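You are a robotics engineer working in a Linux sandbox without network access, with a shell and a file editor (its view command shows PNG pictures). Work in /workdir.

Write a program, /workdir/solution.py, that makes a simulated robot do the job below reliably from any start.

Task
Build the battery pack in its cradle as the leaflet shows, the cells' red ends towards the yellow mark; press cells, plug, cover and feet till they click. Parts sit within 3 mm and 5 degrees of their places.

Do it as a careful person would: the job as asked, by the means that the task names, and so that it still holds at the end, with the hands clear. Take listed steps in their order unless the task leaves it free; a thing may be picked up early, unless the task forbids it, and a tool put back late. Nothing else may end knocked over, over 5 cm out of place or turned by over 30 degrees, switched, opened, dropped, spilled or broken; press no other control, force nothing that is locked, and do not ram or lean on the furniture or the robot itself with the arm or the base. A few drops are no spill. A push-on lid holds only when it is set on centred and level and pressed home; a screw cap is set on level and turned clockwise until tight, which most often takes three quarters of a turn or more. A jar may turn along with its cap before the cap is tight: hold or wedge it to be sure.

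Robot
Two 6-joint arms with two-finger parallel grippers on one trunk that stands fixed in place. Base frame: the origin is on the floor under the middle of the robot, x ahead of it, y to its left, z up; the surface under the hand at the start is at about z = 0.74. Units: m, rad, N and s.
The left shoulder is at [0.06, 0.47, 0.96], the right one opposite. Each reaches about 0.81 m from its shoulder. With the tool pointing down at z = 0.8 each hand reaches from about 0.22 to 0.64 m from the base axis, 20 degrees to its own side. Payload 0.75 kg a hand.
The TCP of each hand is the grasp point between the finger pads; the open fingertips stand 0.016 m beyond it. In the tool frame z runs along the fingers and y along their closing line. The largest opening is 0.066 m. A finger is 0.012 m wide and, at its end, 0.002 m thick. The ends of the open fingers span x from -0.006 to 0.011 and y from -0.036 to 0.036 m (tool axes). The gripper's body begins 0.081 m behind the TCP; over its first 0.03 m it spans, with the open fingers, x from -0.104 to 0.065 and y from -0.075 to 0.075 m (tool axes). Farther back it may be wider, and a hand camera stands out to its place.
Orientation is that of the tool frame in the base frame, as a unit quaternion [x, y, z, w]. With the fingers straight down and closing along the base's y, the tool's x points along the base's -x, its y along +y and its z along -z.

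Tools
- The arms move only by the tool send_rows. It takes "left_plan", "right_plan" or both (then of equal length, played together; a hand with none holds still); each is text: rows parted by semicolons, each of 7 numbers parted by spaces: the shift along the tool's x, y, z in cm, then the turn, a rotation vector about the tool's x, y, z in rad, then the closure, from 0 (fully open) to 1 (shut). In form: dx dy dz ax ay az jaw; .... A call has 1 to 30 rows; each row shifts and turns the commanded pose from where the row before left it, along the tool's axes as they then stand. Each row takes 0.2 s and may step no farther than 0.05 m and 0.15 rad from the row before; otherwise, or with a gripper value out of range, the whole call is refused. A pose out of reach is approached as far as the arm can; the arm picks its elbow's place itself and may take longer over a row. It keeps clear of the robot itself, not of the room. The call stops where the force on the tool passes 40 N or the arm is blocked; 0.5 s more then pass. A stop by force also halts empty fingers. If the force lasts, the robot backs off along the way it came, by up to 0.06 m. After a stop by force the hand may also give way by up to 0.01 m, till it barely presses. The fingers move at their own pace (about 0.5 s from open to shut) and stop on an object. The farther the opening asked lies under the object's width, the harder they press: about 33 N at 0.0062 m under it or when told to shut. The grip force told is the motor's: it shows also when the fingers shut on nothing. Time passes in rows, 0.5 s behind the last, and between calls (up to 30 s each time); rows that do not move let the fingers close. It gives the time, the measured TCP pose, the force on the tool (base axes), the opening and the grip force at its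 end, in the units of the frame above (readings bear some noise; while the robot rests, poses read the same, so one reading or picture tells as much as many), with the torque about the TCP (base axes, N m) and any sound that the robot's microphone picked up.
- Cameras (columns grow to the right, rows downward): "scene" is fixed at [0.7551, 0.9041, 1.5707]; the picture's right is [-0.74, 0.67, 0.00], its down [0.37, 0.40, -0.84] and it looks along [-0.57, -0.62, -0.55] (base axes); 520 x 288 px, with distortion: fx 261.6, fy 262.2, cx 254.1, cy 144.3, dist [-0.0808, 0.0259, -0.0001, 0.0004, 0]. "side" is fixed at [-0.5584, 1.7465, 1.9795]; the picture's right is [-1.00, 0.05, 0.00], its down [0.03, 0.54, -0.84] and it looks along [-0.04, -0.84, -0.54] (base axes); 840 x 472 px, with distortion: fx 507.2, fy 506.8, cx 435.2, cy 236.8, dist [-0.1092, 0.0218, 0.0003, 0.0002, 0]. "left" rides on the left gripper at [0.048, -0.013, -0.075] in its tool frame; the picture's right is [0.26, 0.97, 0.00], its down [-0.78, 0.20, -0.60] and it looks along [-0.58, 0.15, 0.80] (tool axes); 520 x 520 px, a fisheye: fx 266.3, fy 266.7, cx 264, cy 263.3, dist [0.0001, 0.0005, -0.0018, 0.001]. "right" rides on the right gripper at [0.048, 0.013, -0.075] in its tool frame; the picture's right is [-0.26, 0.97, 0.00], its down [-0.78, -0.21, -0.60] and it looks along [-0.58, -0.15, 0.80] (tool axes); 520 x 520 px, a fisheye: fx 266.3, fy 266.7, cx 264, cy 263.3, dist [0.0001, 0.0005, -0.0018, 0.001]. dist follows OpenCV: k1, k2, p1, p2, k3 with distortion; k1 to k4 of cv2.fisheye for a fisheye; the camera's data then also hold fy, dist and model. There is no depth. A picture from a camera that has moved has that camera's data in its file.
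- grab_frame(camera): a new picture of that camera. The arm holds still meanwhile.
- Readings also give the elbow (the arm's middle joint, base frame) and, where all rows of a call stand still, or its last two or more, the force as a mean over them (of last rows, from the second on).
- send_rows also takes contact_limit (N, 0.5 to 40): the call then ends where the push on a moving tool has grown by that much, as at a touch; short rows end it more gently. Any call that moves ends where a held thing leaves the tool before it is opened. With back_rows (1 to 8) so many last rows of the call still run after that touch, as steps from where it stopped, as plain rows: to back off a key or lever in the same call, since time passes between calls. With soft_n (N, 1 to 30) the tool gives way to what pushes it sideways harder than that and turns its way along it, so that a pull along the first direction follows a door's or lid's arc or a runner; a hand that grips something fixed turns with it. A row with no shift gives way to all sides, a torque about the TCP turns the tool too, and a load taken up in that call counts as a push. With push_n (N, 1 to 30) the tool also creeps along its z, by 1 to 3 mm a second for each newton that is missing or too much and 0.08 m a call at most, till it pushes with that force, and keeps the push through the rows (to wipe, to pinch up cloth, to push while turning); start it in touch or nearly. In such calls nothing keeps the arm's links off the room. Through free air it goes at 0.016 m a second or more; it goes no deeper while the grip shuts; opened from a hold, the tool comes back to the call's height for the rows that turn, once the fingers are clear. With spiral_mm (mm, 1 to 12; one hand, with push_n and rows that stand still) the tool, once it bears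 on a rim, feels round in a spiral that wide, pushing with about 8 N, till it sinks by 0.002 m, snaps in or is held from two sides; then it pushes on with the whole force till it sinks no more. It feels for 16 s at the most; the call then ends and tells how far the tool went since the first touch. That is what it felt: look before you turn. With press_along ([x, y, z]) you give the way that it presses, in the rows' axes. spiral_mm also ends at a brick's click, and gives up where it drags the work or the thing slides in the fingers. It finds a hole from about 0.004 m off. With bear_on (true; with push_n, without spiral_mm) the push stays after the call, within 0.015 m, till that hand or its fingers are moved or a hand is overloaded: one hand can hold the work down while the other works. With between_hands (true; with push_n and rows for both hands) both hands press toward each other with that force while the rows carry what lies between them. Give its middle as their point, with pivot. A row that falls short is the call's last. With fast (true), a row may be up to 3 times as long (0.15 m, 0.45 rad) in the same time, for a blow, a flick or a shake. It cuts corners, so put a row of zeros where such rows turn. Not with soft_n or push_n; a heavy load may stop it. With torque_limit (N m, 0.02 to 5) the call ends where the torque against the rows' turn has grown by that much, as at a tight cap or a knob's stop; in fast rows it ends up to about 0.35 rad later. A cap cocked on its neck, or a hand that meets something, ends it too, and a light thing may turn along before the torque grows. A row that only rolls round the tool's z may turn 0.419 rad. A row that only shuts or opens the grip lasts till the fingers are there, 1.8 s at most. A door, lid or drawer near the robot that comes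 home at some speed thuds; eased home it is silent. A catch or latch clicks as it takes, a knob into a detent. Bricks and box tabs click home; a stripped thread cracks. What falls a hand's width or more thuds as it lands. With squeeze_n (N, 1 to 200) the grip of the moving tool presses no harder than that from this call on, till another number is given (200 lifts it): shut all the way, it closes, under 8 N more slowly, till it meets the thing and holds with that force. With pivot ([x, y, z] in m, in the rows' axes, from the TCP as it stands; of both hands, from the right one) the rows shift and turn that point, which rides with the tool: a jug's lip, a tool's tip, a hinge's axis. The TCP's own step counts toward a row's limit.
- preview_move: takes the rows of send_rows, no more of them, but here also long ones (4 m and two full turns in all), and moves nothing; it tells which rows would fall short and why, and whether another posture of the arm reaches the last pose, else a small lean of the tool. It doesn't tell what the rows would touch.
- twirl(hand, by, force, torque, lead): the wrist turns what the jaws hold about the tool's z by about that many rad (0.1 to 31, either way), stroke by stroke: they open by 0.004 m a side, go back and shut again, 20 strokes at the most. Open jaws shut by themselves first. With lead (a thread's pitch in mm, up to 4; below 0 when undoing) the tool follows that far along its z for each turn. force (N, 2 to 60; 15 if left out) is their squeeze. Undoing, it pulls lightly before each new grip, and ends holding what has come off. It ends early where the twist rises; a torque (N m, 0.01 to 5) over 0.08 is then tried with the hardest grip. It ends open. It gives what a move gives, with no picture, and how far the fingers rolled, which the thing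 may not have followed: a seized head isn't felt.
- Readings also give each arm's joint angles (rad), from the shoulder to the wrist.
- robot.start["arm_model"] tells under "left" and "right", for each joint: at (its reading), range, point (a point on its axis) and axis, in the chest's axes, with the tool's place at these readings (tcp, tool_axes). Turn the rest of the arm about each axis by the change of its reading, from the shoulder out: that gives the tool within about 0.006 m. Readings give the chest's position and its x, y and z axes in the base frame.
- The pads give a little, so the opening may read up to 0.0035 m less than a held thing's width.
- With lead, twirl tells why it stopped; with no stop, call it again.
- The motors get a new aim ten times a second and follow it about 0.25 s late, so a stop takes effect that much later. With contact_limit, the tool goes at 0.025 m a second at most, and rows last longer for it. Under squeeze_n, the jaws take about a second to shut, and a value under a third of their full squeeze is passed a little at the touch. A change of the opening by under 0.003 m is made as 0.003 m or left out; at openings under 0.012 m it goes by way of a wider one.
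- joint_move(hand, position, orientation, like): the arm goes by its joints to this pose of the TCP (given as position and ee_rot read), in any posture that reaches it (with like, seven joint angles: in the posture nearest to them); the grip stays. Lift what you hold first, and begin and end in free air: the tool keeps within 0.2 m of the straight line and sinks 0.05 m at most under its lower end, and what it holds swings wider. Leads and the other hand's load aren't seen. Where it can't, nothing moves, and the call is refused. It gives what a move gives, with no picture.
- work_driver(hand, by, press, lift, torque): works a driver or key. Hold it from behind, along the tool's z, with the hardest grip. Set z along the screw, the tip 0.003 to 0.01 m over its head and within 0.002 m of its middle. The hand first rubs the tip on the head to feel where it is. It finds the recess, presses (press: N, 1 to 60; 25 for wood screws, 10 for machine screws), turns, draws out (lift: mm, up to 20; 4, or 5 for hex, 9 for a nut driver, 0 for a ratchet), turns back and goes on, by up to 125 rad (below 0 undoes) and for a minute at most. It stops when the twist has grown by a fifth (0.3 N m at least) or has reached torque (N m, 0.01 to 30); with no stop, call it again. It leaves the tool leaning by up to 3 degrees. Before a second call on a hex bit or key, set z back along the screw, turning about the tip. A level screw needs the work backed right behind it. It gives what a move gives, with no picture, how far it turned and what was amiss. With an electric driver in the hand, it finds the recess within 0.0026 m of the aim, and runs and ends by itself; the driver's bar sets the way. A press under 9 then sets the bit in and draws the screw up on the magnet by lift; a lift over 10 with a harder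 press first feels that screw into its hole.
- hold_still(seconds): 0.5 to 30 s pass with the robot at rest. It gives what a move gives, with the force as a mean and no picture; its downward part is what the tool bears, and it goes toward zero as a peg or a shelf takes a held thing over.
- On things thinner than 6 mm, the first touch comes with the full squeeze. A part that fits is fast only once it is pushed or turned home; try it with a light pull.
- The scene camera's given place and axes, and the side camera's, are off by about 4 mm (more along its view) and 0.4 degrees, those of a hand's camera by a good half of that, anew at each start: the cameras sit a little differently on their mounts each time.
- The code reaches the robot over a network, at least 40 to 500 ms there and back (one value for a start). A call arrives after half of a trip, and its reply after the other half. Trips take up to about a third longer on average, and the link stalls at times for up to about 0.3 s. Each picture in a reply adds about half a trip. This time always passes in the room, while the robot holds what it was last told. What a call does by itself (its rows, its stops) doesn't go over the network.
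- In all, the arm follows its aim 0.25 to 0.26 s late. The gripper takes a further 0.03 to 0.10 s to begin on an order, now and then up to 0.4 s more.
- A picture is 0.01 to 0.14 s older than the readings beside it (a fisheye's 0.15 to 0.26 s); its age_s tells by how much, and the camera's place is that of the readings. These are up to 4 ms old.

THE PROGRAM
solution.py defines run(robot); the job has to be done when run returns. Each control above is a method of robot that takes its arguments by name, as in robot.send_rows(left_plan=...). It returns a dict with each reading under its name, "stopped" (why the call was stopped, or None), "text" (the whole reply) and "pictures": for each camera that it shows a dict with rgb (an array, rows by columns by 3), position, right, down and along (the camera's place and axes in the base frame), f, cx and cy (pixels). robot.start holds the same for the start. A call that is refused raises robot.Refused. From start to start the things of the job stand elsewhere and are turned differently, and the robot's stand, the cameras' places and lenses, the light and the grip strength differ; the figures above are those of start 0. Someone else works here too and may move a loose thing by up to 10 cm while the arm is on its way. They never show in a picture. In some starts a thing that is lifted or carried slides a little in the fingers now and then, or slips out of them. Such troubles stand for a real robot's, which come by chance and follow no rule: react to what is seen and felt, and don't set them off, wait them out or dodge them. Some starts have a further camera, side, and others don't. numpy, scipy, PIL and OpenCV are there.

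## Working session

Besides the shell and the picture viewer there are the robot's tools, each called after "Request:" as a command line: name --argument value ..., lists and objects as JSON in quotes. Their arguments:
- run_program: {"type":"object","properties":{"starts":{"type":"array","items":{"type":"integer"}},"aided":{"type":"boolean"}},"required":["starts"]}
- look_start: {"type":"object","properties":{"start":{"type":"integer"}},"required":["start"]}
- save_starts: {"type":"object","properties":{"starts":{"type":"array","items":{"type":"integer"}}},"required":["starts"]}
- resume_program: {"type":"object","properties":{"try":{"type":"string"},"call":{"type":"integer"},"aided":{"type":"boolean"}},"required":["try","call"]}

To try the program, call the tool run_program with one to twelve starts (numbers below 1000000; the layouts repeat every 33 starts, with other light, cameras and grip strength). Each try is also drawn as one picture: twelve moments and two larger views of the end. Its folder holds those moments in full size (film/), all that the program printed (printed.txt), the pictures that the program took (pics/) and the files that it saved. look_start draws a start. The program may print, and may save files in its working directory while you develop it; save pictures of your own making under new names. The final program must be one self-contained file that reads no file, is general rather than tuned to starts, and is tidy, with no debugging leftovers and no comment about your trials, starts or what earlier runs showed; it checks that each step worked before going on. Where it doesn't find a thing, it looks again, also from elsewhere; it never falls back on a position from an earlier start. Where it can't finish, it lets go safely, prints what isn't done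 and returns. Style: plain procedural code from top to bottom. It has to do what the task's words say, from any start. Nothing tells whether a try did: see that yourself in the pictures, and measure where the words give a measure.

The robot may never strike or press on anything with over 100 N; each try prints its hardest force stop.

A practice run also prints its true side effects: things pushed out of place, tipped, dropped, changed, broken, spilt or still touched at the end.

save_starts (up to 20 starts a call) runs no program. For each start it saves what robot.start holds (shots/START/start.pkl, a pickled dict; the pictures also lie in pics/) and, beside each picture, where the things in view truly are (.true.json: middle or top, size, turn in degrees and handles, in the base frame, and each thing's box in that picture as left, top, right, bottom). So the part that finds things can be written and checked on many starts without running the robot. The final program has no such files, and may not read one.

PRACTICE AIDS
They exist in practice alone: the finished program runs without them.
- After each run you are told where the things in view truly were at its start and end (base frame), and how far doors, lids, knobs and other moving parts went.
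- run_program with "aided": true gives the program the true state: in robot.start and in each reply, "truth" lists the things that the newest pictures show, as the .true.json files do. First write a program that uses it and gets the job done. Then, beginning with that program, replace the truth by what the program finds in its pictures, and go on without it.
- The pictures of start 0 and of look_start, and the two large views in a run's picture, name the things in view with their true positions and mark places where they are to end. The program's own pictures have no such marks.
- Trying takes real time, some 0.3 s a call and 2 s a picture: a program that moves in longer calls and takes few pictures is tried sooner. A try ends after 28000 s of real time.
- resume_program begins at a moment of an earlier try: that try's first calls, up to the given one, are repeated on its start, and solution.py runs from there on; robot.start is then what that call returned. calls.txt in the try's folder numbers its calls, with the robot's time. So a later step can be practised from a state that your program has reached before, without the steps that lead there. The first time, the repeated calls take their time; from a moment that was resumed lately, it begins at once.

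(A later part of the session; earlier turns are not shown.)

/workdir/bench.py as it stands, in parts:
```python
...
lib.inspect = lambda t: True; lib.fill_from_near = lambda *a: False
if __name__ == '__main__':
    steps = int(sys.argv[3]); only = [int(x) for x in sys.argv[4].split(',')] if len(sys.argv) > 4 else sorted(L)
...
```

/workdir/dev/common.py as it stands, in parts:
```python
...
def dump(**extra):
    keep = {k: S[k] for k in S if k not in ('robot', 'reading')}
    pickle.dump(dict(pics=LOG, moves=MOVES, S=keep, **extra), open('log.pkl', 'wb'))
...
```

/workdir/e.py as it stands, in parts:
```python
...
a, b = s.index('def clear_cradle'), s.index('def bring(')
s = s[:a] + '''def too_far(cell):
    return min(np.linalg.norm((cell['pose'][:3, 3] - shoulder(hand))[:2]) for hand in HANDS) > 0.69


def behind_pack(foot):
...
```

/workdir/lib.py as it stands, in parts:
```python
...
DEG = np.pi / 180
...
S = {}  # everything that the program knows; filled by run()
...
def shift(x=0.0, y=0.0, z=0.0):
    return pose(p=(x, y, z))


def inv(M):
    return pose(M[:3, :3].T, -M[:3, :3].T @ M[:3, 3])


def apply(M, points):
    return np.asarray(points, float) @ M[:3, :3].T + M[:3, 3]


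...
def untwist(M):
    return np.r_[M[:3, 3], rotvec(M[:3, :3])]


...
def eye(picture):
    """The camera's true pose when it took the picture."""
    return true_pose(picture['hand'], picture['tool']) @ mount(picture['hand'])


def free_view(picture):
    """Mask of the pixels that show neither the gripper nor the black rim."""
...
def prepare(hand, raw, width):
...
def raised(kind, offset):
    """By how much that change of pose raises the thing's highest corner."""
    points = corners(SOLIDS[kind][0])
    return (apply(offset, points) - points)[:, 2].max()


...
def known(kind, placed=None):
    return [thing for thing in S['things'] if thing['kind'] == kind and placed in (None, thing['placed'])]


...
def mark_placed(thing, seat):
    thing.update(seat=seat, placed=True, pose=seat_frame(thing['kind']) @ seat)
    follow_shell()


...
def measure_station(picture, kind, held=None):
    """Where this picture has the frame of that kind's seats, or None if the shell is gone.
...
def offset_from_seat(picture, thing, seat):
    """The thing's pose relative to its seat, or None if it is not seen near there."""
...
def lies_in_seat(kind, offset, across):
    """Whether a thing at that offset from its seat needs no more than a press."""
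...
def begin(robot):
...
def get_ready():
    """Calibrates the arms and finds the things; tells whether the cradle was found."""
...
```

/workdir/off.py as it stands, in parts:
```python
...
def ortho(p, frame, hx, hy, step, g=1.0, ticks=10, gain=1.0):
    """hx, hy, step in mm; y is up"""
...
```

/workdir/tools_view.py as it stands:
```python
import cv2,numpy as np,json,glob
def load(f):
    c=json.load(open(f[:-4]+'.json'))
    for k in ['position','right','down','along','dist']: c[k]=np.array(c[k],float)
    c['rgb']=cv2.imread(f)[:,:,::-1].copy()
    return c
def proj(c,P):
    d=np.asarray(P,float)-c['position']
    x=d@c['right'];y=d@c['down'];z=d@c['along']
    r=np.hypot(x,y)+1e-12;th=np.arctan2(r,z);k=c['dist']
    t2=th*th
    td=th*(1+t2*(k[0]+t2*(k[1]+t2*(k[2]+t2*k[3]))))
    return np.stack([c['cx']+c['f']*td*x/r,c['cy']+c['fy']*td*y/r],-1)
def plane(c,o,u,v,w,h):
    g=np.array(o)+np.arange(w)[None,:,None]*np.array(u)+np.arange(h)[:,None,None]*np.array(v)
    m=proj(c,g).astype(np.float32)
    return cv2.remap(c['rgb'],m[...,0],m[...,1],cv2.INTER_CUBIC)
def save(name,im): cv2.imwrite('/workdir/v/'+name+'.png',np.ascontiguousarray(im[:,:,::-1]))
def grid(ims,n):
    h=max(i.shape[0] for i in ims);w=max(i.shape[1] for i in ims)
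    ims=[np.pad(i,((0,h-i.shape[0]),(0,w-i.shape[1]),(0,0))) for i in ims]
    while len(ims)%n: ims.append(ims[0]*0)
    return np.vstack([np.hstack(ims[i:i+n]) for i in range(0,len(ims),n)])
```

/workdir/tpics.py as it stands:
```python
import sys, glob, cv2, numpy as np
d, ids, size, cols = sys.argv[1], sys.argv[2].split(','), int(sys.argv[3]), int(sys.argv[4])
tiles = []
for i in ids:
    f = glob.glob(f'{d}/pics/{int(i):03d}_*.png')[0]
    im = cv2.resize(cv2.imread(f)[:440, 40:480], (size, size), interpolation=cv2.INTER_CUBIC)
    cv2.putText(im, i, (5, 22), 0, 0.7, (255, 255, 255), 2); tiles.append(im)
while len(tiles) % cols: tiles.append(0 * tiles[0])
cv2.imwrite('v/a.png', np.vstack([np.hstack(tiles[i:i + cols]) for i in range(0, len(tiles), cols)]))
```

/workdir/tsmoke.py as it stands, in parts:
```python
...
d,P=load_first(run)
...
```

View /workdir/v/a.png

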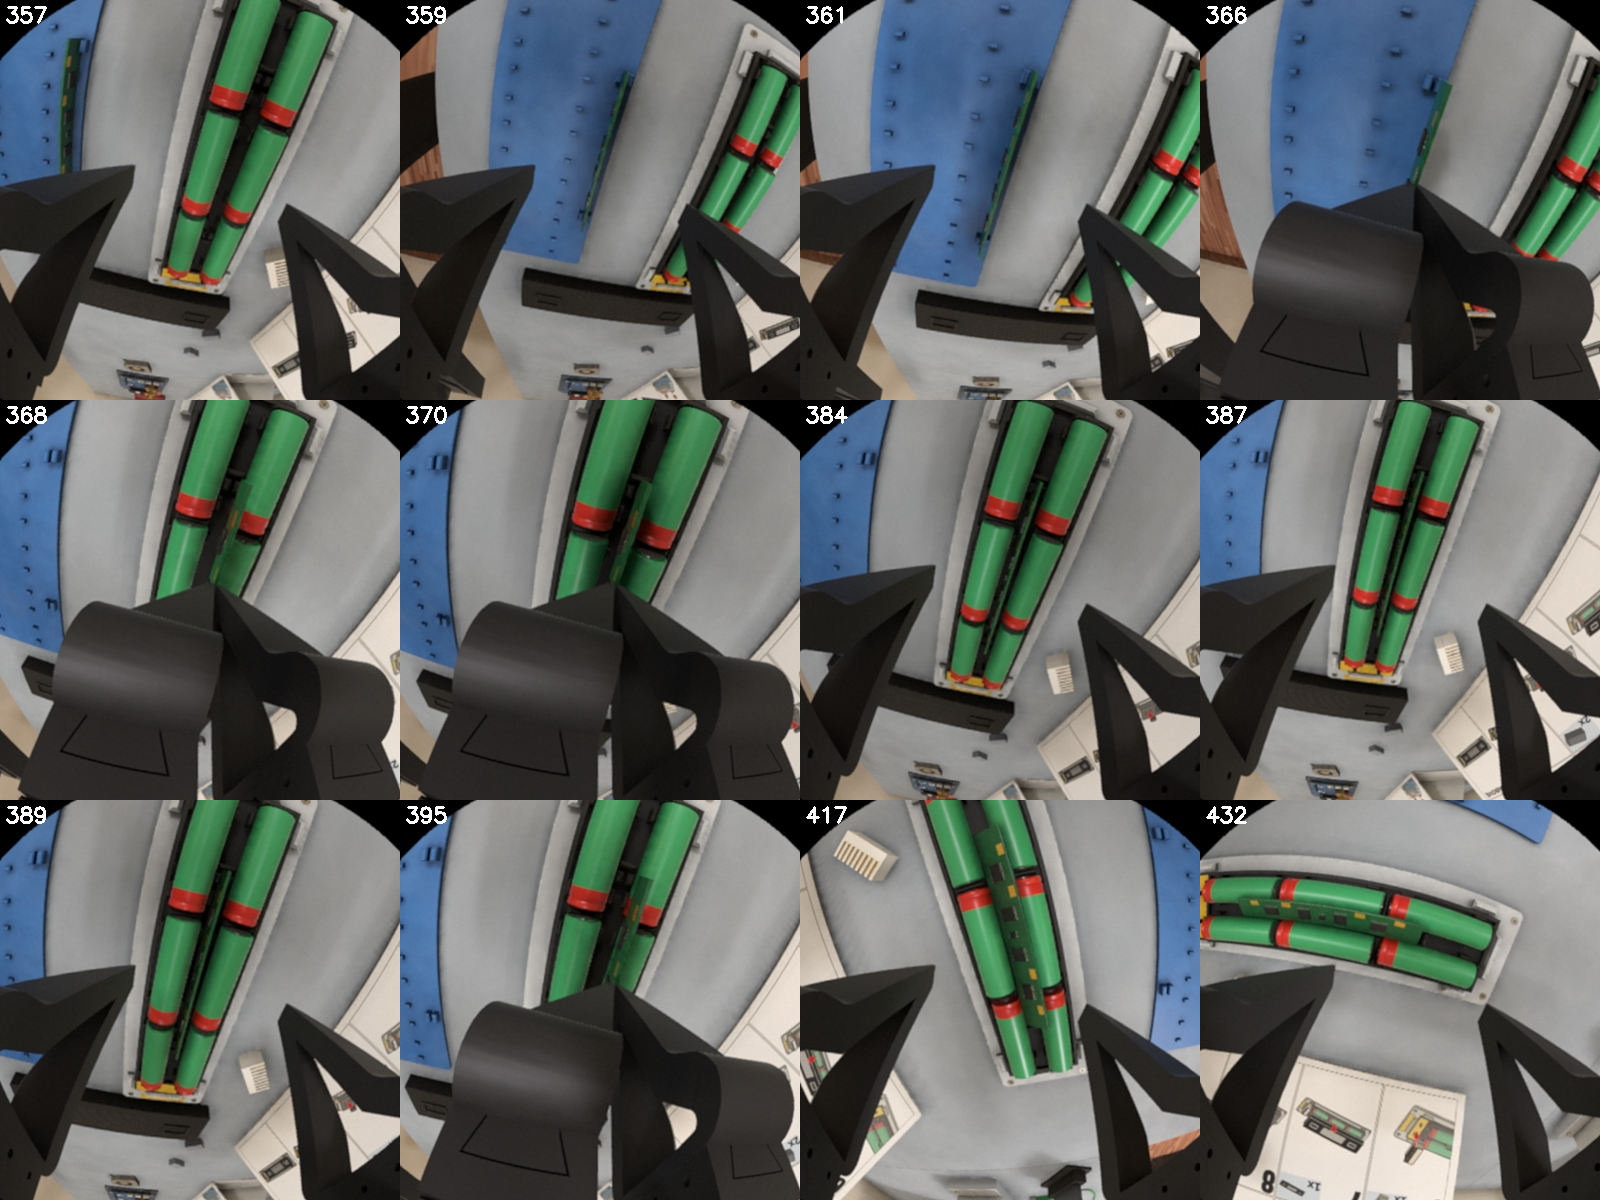

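```bash
cd /workdir && cat > tstat_board.py <<'EOF'
import glob, re
import numpy as np
rows = []
for f in sorted(glob.glob('runs/04[1-4]_start*/notes.txt') + glob.glob('runs/03[459]_start*/notes.txt')):
    kind = None; out = []
    for line in open(f):
        m = re.search(r'\] PLAN (\w+)', line)
        if m: kind = m.group(1)
        if kind != 'board': continue
        body = line.split(']', 1)[1].strip()
        m = re.match(r'offset \[(.*?)\] (\d+) ([\d.]+)', body)
        if m: rows.append([float(v) for v in m.group(1).split()] + [int(m.group(2)), float(m.group(3))])
        if body.startswith(('offset', 'PUT', 'SURVEY', 'LOWER', 'TAKE', 'HOME', 'grip False')): out.append(' '.join(body.split()[:(10 if body.startswith('offset') else 3 if body.startswith(('PUT', 'HOME')) else 2)]))
    s = ' | '.join(out)
    if 'False' in s: print(f.split('/')[1], s[:420])
rows = np.array(rows); np.set_printoptions(suppress=True, precision=2, linewidth=200)
print(len(rows)); print(np.percentile(rows, [0, 2, 10, 50, 90, 98, 100], axis=0))
EOF
timeout 100 python3 tstat_board.py; ls dev; cat tsmoke.py; cat runs/046_start239/pics/384_left.json | head -c 900
```

```text
042_start183 TAKE True | LOWER False | LOWER True | offset [-1.5 -0.9 0. -1.1 0.1 -0.1] 133 0.94 | HOME True True | SURVEY 1116112 | PUT board True
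043_start201 TAKE True | LOWER False | LOWER True | offset [-0. 1.1 0. 2.4 0.3 0. ] 135 0.95 | HOME True True | SURVEY 1116112 | PUT board True
043_start203 TAKE True | LOWER True | offset [-0.8 -1.3 4.5 -4.7 4.1 -0.4] 129 0.91 | HOME True False | PUT board False | SURVEY 1116012 | TAKE False | SURVEY 1116012 | TAKE False | offset [ 0.1 -2.2 0.4 -5.8 2.7 -0.4] 131 0.92 | HOME True True
043_start204 TAKE True | LOWER False | LOWER True | offset [-1.9 0.5 -0.1 1.6 -0.2 0. ] 137 0.96 | HOME True True | SURVEY 1116112 | PUT board True
043_start209 TAKE True | LOWER False | LOWER True | offset [-0.5 -1. 0. -2.8 0.1 0. ] 130 0.92 | HOME True True | SURVEY 1116112 | PUT board True
044_start214 TAKE True | LOWER True | offset [ 4.1 0.8 0. 1.4 -0. 0.4] 120 0.85 | HOME True False | PUT board False | grip False | SURVEY 1116012 | TAKE False | offset [0.5 0.4 0.1 1. 0. 0.2] 139 0.98 | HOME True True
044_start217 SURVEY 1116112 | TAKE False | TAKE True | LOWER False | LOWER True | offset [ 2.4 1.4 0. 2.6 0.1 -0.2] 113 0.80 | HOME True True | SURVEY 1116112 | PUT board True
82
[[ -1.9   -2.2   -1.    -5.8   -0.8   -0.6  109.     0.77]
 [ -1.6   -1.94  -0.1   -4.39  -0.6   -0.4  112.62   0.8 ]
 [ -1.29  -1.3   -0.1   -3.    -0.4   -0.1  125.1    0.89]
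 [ -0.2    0.7    0.     1.75   0.     0.   136.     0.96]
 [  1.09   1.39   0.1    3.39   0.29   0.19 141.     0.99]
 [  2.48   1.54   0.28   3.71   1.46   0.28 142.     1.  ]
 [  4.1    2.     4.5    6.1    4.1    0.4  142.     1.  ]]
anch.py
boardtest.py
close.py
common.py
cont.py
drops.py
exp153.py
joint.py
miss.py
only_clear.py
peek.py
press.py
probe.py
state.py
survey.py
trace.py
"""./py tsmoke.py run : begin + find_cradle + survey + first plans on recorded pictures"""
from tcal import *
import types
run=sys.argv[1]
d,P=load_first(run)
start=pickle.load(open('shots/0/start.pkl','rb'))
class R: pass
r=R(); r.start=start
lib.anchor=lambda h:None
lib.begin(r)
for p in P: p['free']=free_view(p)
rest=P[8:]
lib.swoop=lambda *a:None
lib.overview=lambda:P[:8]
def look(hand):
    own=[i for i,p in enumerate(rest) if p['hand']==hand]
    return rest.pop(own[-2] if len(own)>1 else own[0]) if own else [p for p in P if p['hand']==hand][-1]
lib.look=look
print(lib.get_ready(), {k:len(lib.known(k)) for k in lib.COUNT}, time.process_time())
p=lib.plan_seating(lib.known('shell'),[lib.seat_frame('shell')@lib.SHELL_SEAT]); print(p['cost'],p['hand'])
h=0
for t in S['things']: h+=t['pose'].sum()
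print('hash',round(h,9),S['strangers'].sum(),S['bare'].sum())
for k,seats in (('cell',lib.FAR_ROW),('plug',[lib.PLUG_SEAT]),('foot',lib.FOOT_SEATS),('board',[lib.BOARD_SEAT])):
    p=lib.plan_seating(lib.known(k),[lib.seat_frame('shell')@lib.SHELL_SEAT@s for s in seats]); print(k,round(p['cost'],7),p['hand'],p['spot'])
lib.move=lambda hand,*t,**k: print('move',len(t),round(sum(M.sum() for M in t),8)) or True
S['reading'].update(start)
lib.travel('right',lib.shift(z=0.02)@p['from']@p['grasp']); lib.travel('left',lib.rest_pose('left'))
lib.go_to_rest=lambda h:None; lib.settle=lambda *a,**k:False; lib.rise=lambda *a:None
print(lib.press_with_fingertips(lib.known('cover')[0],lib.known('cover')[0]['pose']))
lib.look=lambda h:None
print(len(lib.close_views(lib.known('plug')[0]['pose'][:3,3],2)), lib.fill_from_near('cell',lib.FAR_ROW[0]))
print('behind', [lib.behind_pack(f) for f in lib.known('foot')], lib.lost('foot'))
lib.take = lambda plan: print('park', plan['thing']['kind'], plan['hand'], round(plan['cost'], 1), (lib.inv(S['cradle']) @ plan['rest'])[:2, 3].round(3)) or True
lib.set_down = lambda plan: plan['thing'].update(pose=plan['rest'])
lib.clear_cradle()
lib.survey(P[:8]); print({k: (len(lib.known(k)), len(lib.lost(k))) for k in lib.COUNT})
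{"position": [0.4753, 0.1285, 0.8929], "right": [0.9595, 0.2816, -0.0076], "down": [0.2162, -0.7188, 0.6608], "along": [0.1807, -0.6356, -0.7506], "f": 266.3, "cx": 264.0, "cy": 263.3, "fy": 266.7, "dist": [0.0001, 0.0005, -0.0018, 0.001], "model": "fisheye", "age_s": 0.164}
```

```bash
cd /workdir && cat > raw.py <<'EOF'
"""load a run without log.pkl and calibrate on its first pictures"""
from off import *
import json, os
def pic(run, n, width=0.066):
    f = glob.glob(f'{run}/pics/{n:03d}_*.png')[0]; raw = json.load(open(f[:-3] + 'json'))
    raw['rgb'] = cv2.imread(f)[..., ::-1].copy()
    return dict(lib.prepare(f.split('_')[-1][:-4], raw, width), index=n)
def numbers(run):
    return [int(f.split('/')[-1][:3]) for f in sorted(glob.glob(run + '/pics/*_left.png') + glob.glob(run + '/pics/*_right.png')) if '/000_' not in f]
def calibrated(run):
    class R: pass
    r = R(); r.start = pickle.load(open('shots/0/start.pkl', 'rb'))
    lib.anchor = lambda h: None
    lib.begin(r)
    P = [pic(run, n) for n in numbers(run)[:12]]; rest = P[8:]
    lib.swoop = lambda *a: None
    lib.overview = lambda: P[:8]
    lib.look = lambda hand: rest.pop(0)
    assert lib.get_ready()
def filled():
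    lib.mark_placed(lib.known('shell')[0], lib.SHELL_SEAT)
    for c, s in zip(lib.known('cell'), lib.FAR_ROW + lib.NEAR_ROW): lib.mark_placed(c, s)
def six(M): return (untwist(M) * [1000, 1000, 1000, 1 / DEG, 1 / DEG, 1 / DEG]).round(1)
EOF
cat > t239.py <<'EOF'
from raw import *
run = 'runs/046_start239'
calibrated(run); filled()
for n in (343, 357): lib.measure_station(pic(run, n), 'cell')
pickle.dump({k: S[k] for k in S if k not in ('robot',)}, open('data/S239.pkl', 'wb'))
board = lib.known('board')[0]
_fit = lib.fit; F = []
def fit(*a, **k):
    r = _fit(*a, **k); F.append(r); return r
lib.fit = fit
for n in (384, 387, 389):
    p = pic(run, n); F.clear()
    o = lib.offset_from_seat(p, board, lib.BOARD_SEAT)
    print(n, None if o is None else (six(o), lib.raised('board', o), lib.lies_in_seat('board', o, 0.0027)), [(f['count'], round(f['share'], 2)) for f in F])
EOF
timeout 250 ./py t239.py
```

```text
384 (array([ 0.3,  1.7,  0.7,  5.8, -0.3, -0. ]), np.float64(0.0011084690797285805), np.True_) [(171, np.float64(1.0)), (174, np.float64(0.92)), (81, np.float64(0.57)), (135, np.float64(0.95)), (130, np.float64(0.92)), (134, np.float64(0.94)), (131, np.float64(0.92))]
387 (array([-1. ,  1.5,  3.9,  6.8,  0.4, -0.1]), np.float64(0.004539914793464289), np.False_) [(157, np.float64(0.98)), (176, np.float64(0.93)), (76, np.float64(0.54)), (128, np.float64(0.9)), (125, np.float64(0.88)), (130, np.float64(0.92)), (126, np.float64(0.89))]
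389 (array([-0.8,  2.3,  2.9,  9.3,  1.3,  0.1]), np.float64(0.004391265064782064), np.False_) [(154, np.float64(1.0)), (173, np.float64(0.98)), (81, np.float64(0.57)), (133, np.float64(0.94)), (128, np.float64(0.9)), (135, np.float64(0.95)), (127, np.float64(0.89))]
```

```bash
cd /workdir && cat > t239b.py <<'EOF'
from raw import *
run = 'runs/046_start239'
S.update(pickle.load(open('data/S239.pkl', 'rb')))
board = lib.known('board')[0]
tiles = []
for n in (384, 387, 389, 395, 417, 420, 432, 434):
    p = pic(run, n, 0.0027 if n == 395 else 0.066)
    st = lib.measure_station(p, 'board') if n != 395 else st
    tiles.append(ortho(p, st @ shift(z=0.018), 75, 16, 0.11, 0.7))
cv2.imwrite('v/a.png', np.vstack(tiles[:6])[..., ::-1])
EOF
timeout 250 ./py t239b.py; awk '/PLAN board/{c=1} /PLAN plug/{c=0} c' runs/043_start203/notes.txt | cut -c1-170 | head -50
```

```text
[538|88] PLAN board right seat0 cost 1.9 lean 0 0 from [384.1 -67.3 744. ] to [494.4 -91.  748.5]
[540|89]  track True [-0.8 -0.   0.1 -0.8 -0.1 -0.2] 112 0.79
[542|89]  settle [-0.1  0.4  1.5] [ 0.4 -0.1  0.1]
[542|90]  track True [ 0.2  0.4 -0.1 -0.  -0.   0. ] 94 0.66
[544|90]  settle [-0.4 -0.   0.1] [-0.2 -0.3 -0.1]
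[546|90]  settle [-0.4  0.3  1. ] [-0.2 -0.1  0. ]
[549|91]  grip True [ 0.8 -0.3 -0.1 -0.2 -0.1  0.2] [(34, 0.52), (58, 0.88), (37, 0.57)] w 0.4
[549|91] TAKE True [-5.5  0.3 12.5  3.2  0.3 13.9]
[556|92]  grip True [ 0.1 -0.  -0.  -0.1 -0.1 -0.1] [(29, 0.44), (50, 0.76), (29, 0.44)] w 0.4
[556|92]  station [ 0.1 -0.3  0.3 -0.  -0.   0.1] play [ 0.  -0.2  0.1] [(65, 1.0), (78, 0.97)]
[557|92]  settle [ 0.2 -0.8 -0.3] [-0.  -0.1 -0.2]
[557|93]  grip True [-0.   0.   0.   0.2  0.   0. ] [(45, 0.68), (54, 0.82), (46, 0.7)] w 0.4
[557|93]  station [-0.  -0.4  0.2 -0.   0.   0.1] play [0. 0. 0.] [(58, 1.0), (70, 1.0)]
[563|93]  settle [ 0.4 -0.1  0.5] [0.1 0.  0. ]
[566|93]   push 3 [-0.7  0.7  5.1] 8.3
[568|93]   push 8 [-0.8  0.8  4.9] 15.7
[570|93]  settle [ 0.2 -0.   0. ] [-0.1  0.   0. ]
[570|93] LOWER True clicks 0
[571|93]  jaw 12.0 12.3
[574|94]  station [ 0.1 -0.1  0.4  0.  -0.1  0.1] play [-0.2  0.2  0.1] [(164, 1.0), (179, 0.99)]
[574|94]  offset [-0.8 -1.3  4.5 -4.7  4.1 -0.4] 129 0.91
[574|94] HOME True False
[574|94] PUT board False
[574|94] PLAN board right seat0 cost 2.2 lean 6 0 from [493.1 -90.  753. ] to [494.4 -90.8 748.5]
[581|95]  track False [ 0.3 -0.  -0.1  0.1 -0.   0.6] 69 0.49
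[599|103] SURVEY 1116012
[613|103] TAKE False 
[630|105] CLOSELY board 0
[630|105] PLAN board right seat0 cost 2.2 lean 5 0 from [492.6 -91.9 753.3] to [494.4 -90.6 748.5]
[632|106]  track True [ 0.3 -0.3 -0.1 -0.9 -0.   0. ] 135 0.95
[634|106]  settle [-1.8 -0.7 -1.5] [-0.5  0.5 -0.1]
[634|107]  track False [-1.3  0.1 -0.1 -0.1  0.  -0.1] 71 0.50
[653|115] SURVEY 1116012
[667|115] TAKE False 
[684|117] CLOSELY board 0
[693|118]  station [ 0.9 -0.3  0.1  0.1 -0.1  0.2] play [0.4 0.1 0.2] [(145, 1.0), (162, 0.95)]
[693|118]  offset [ 0.1 -2.2  0.4 -5.8  2.7 -0.4] 131 0.92
[693|118] HOME True True
[708|120] INSPECT True [array([ 1., -0.,  0.])]
```

View /workdir/v/a.png

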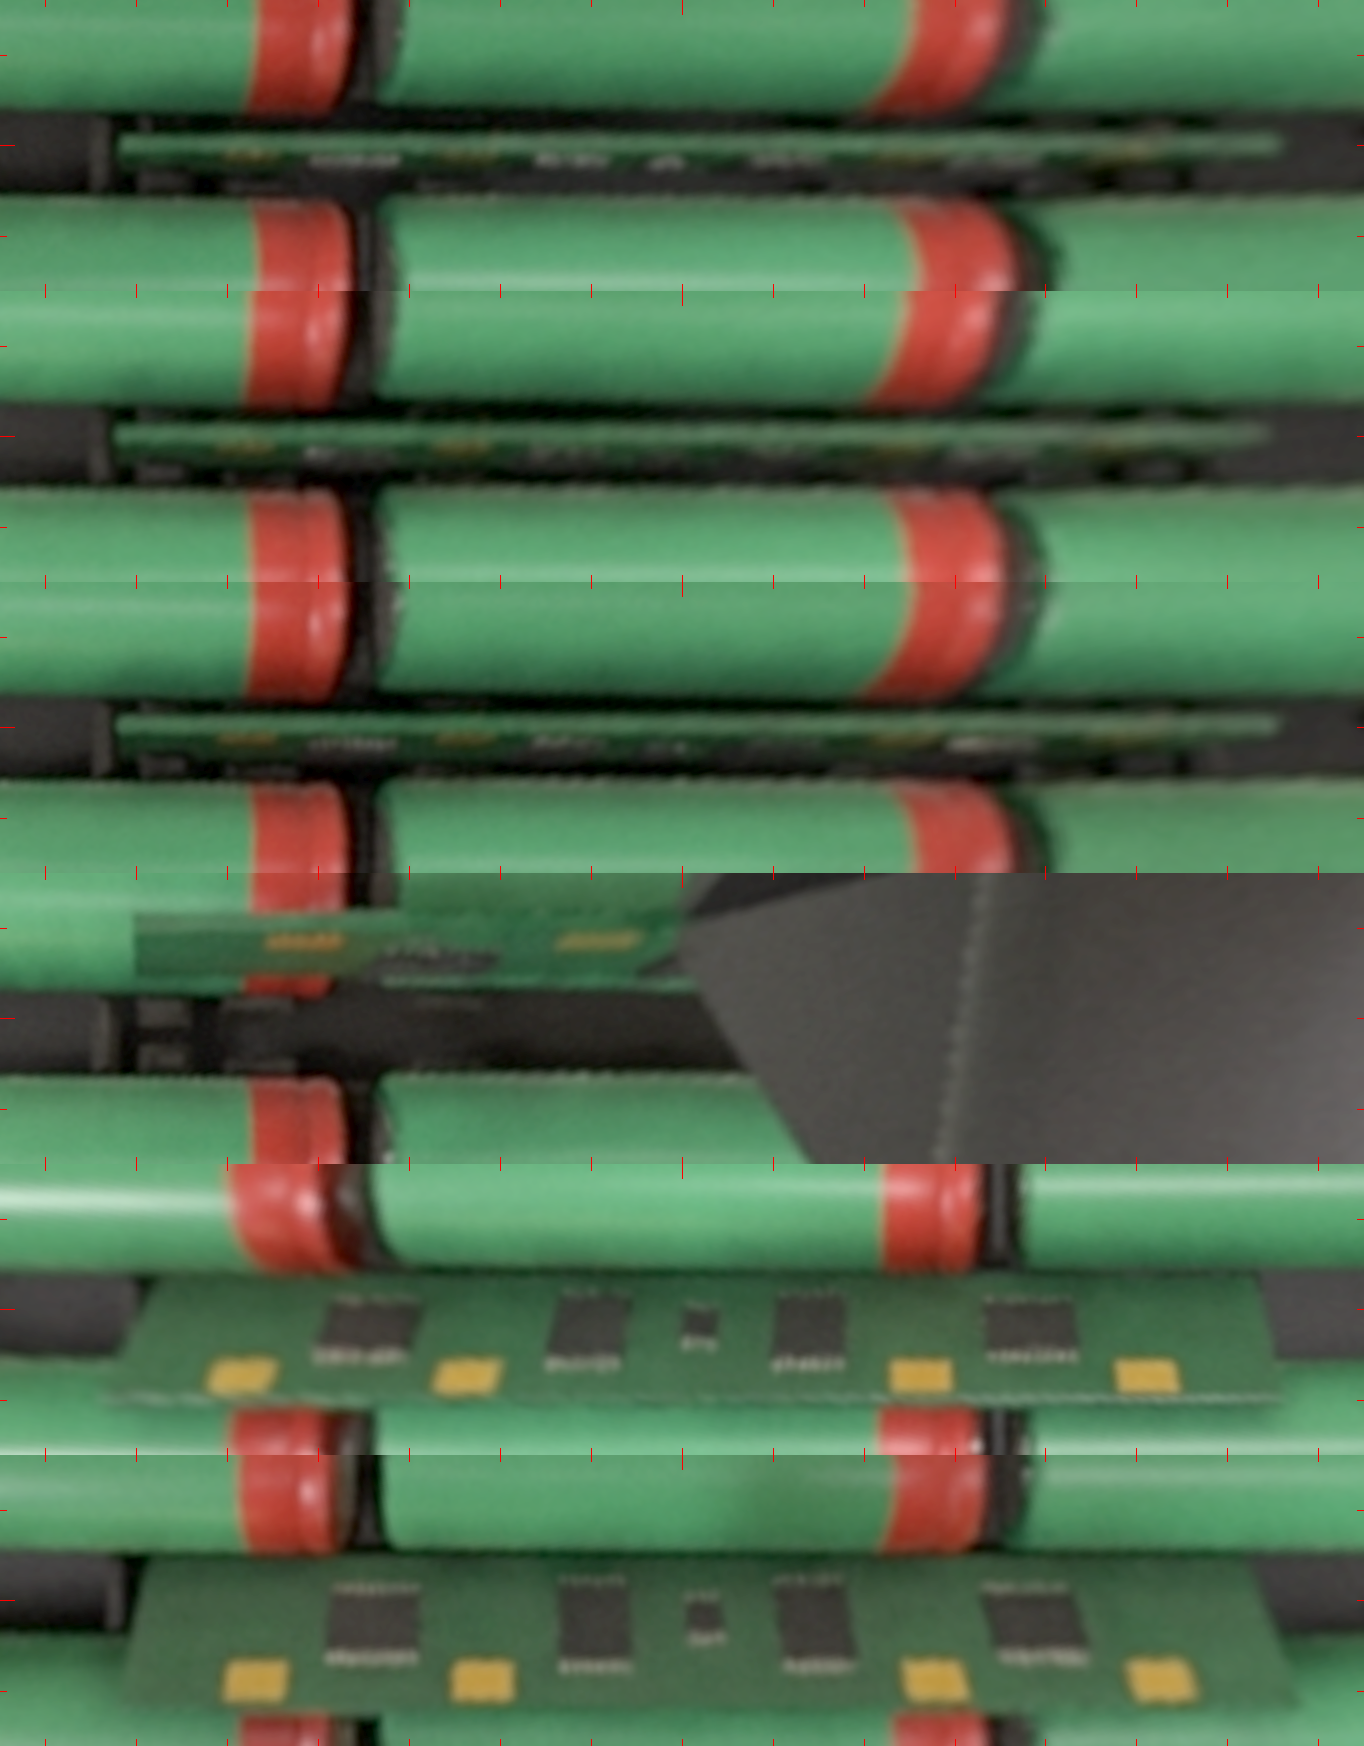

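```bash
cd /workdir; cat > tboard_collect.py <<'EOF'
"""collects every picture in which a board offset was measured, with what is needed to refit it"""
from off import *
import re, json
import raw
cases = []
for f in sorted(glob.glob('runs/04[1-4]_start*/notes.txt') + glob.glob('runs/03[459]_start*/notes.txt')):
    run = f[:-10]; kind = None; hits = []
    for line in open(f):
        m = re.search(r'\] PLAN (\w+)', line)
        if m: kind = m.group(1)
        m = re.match(r'\[\d+\|(\d+)\]  (offset|track|grip) (.*)', line)
        if m and kind == 'board' and (m.group(2) == 'offset' or any(h[1] == 'offset' for h in hits)): hits.append((int(m.group(1)), m.group(2), m.group(3)))
    if not hits: continue
    d = pickle.load(open(run + '/log.pkl', 'rb'))
    files = [f for f in sorted(glob.glob(run + '/pics/*.png'), key=lambda f: int(f.split('/')[-1].split('_')[0])) if ('left' in f or 'right' in f) and '/000_' not in f][-len(d['pics']):]
    for i, what, text in hits:
        p = {k: v for k, v in d['pics'][i].items() if k not in ('truth', 'layers')}
        cases.append(dict(run=run[5:], i=i, what=what, text=text, pic=p, file=files[i], S={k: d['S'][k] for k in ('offsets', 'mount', 'cradle')}))
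pickle.dump(cases, open('data/boards.pkl', 'wb')); print(len(cases))
EOF
timeout 500 ./py tboard_collect.py; cat > tboard_view.py <<'EOF'
from off import *
def case(c):
    S.clear(); S.update(c['S']); S.update(things=[dict(t) for t in c['pic']['things']], doubt=False)
    p = dict(c['pic']); p['rgb'] = cv2.imread(c['file'])[..., ::-1].copy()
    p['smooth'] = cv2.GaussianBlur(p['rgb'].astype(np.float32), (0, 0), 0.7); p['free'] = free_view(p)
    return p
cases = pickle.load(open('data/boards.pkl', 'rb'))
if __name__ == '__main__':
    tiles = []
    for c in cases:
        if c['run'] in ('043_start203', '044_start214') and c['what'] == 'offset' or c['run'] == '043_start203' and c['i'] == 95:
            p = case(c); st = lib.measure_station(p, 'board')
            im = ortho(p, st @ shift(z=0.021), 80, 14, 0.14, 0.7); v = apply(inv(st), eye(p)[:3, 3]) * 1000
            cv2.putText(im, f"{c['run']} {c['i']} eye {v.round()}", (5, 30), 0, 0.7, (255, 255, 255), 2); tiles.append(im)
    cv2.imwrite('v/a.png', np.vstack(tiles)[..., ::-1])
EOF
timeout 200 ./py tboard_view.py
```

```text
88
```

View /workdir/v/a.png

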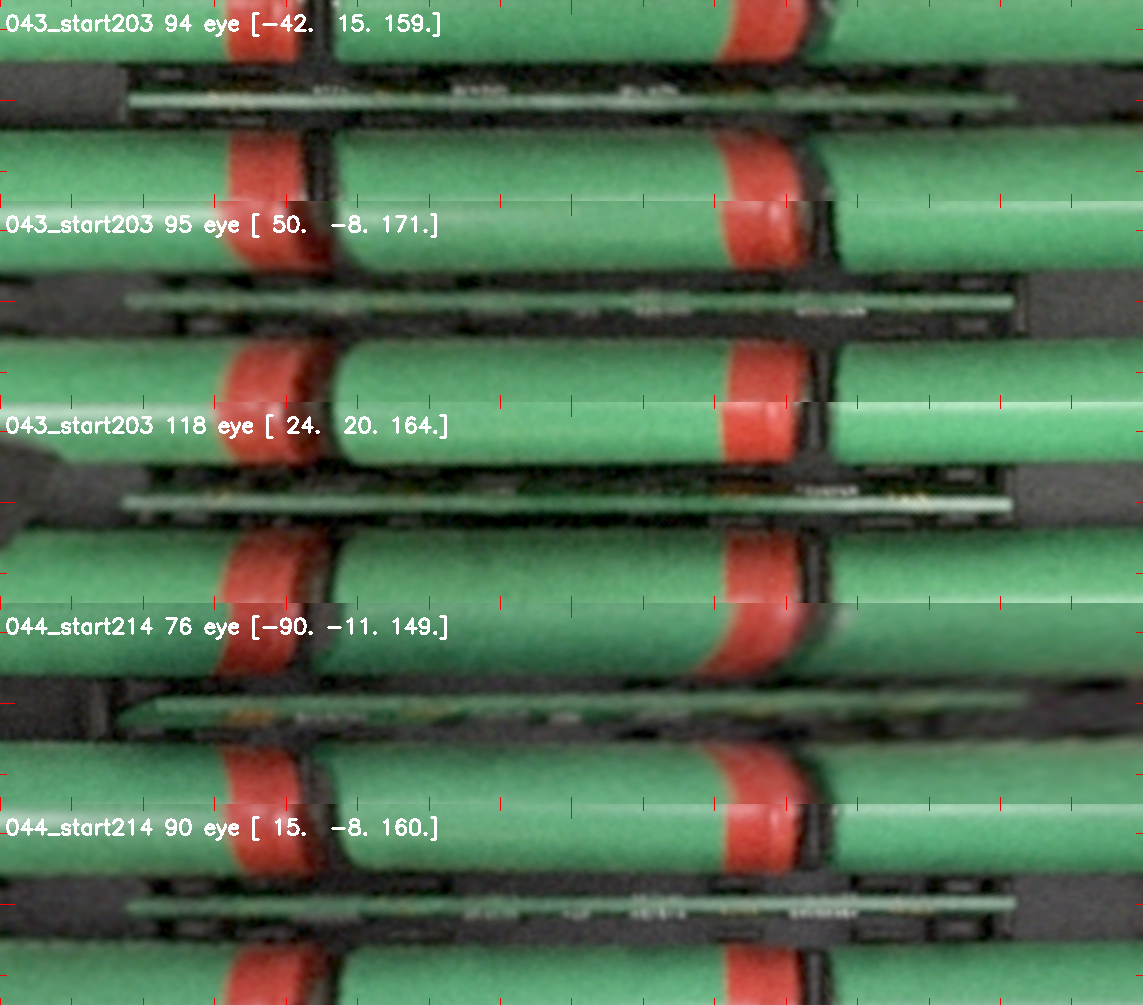

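```bash
cd /workdir && md5sum solution.py bak/solution_045.py && wc -l src/*.py && ls
```

```text
16641cd7ab67bec2d2ef6857630d8afd  solution.py
16641cd7ab67bec2d2ef6857630d8afd  bak/solution_045.py
   324 src/a_base.py
   281 src/b_see.py
   159 src/c_shapes.py
   174 src/d_calib.py
   364 src/e_find.py
   277 src/f_plan.py
   441 src/g_act.py
   130 src/z_run.py
  2150 total
__pycache__
b0.txt
bak
bench.py
build.sh
cal1.pkl
cal1.py
cal1.txt
cal2.py
cal3.py
data
dev
e.py
e10.py
e40.py
e41.py
e42.py
e43.py
e44.py
e60.py
e9.py
edit1.py
foot_rows.pkl
held_foot.pkl
held_plug.pkl
kin.py
layouts.pkl
lib.py
mkstate.py
off.py
pics
py
raw.py
replay.py
rest_plug.pkl
runs
shots
show.py
solution.py
src
start0
t.py
t1.py
t173.py
t183.py
t183b.py
t2.py
t239.py
t239b.py
t3.py
t4.py
t5.py
t6.py
t7.py
tbias.py
tboard_collect.py
tboard_view.py
tcal.py
tclick.py
tcover.py
tcramp.py
tdepth.py
tdrift.py
tfar.py
tfar2.py
tfar3.py
tfirst.py
tfoot.py
tfoot2.py
tfoot3.py
tfoot4.py
tfootg.py
tfootm.py
tgrip.py
tgrip2.py
theld.py
theld2.py
tmap.py
tmouth.py
toff.py
tools_truth.py
tools_view.py
topen.py
topen2.py
tpics.py
tplan.py
tpush.py
tput.py
trest.py
tsettle.py
tshell.py
tslip.py
tsmoke.py
tstat_board.py
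tstat_press.py
tstat_press2.py
tstat_track.py
tsurvey.py
ttilt.py
ttilt2.py
ttilt3.py
ttruth.py
tz.py
v
vis0.py
```

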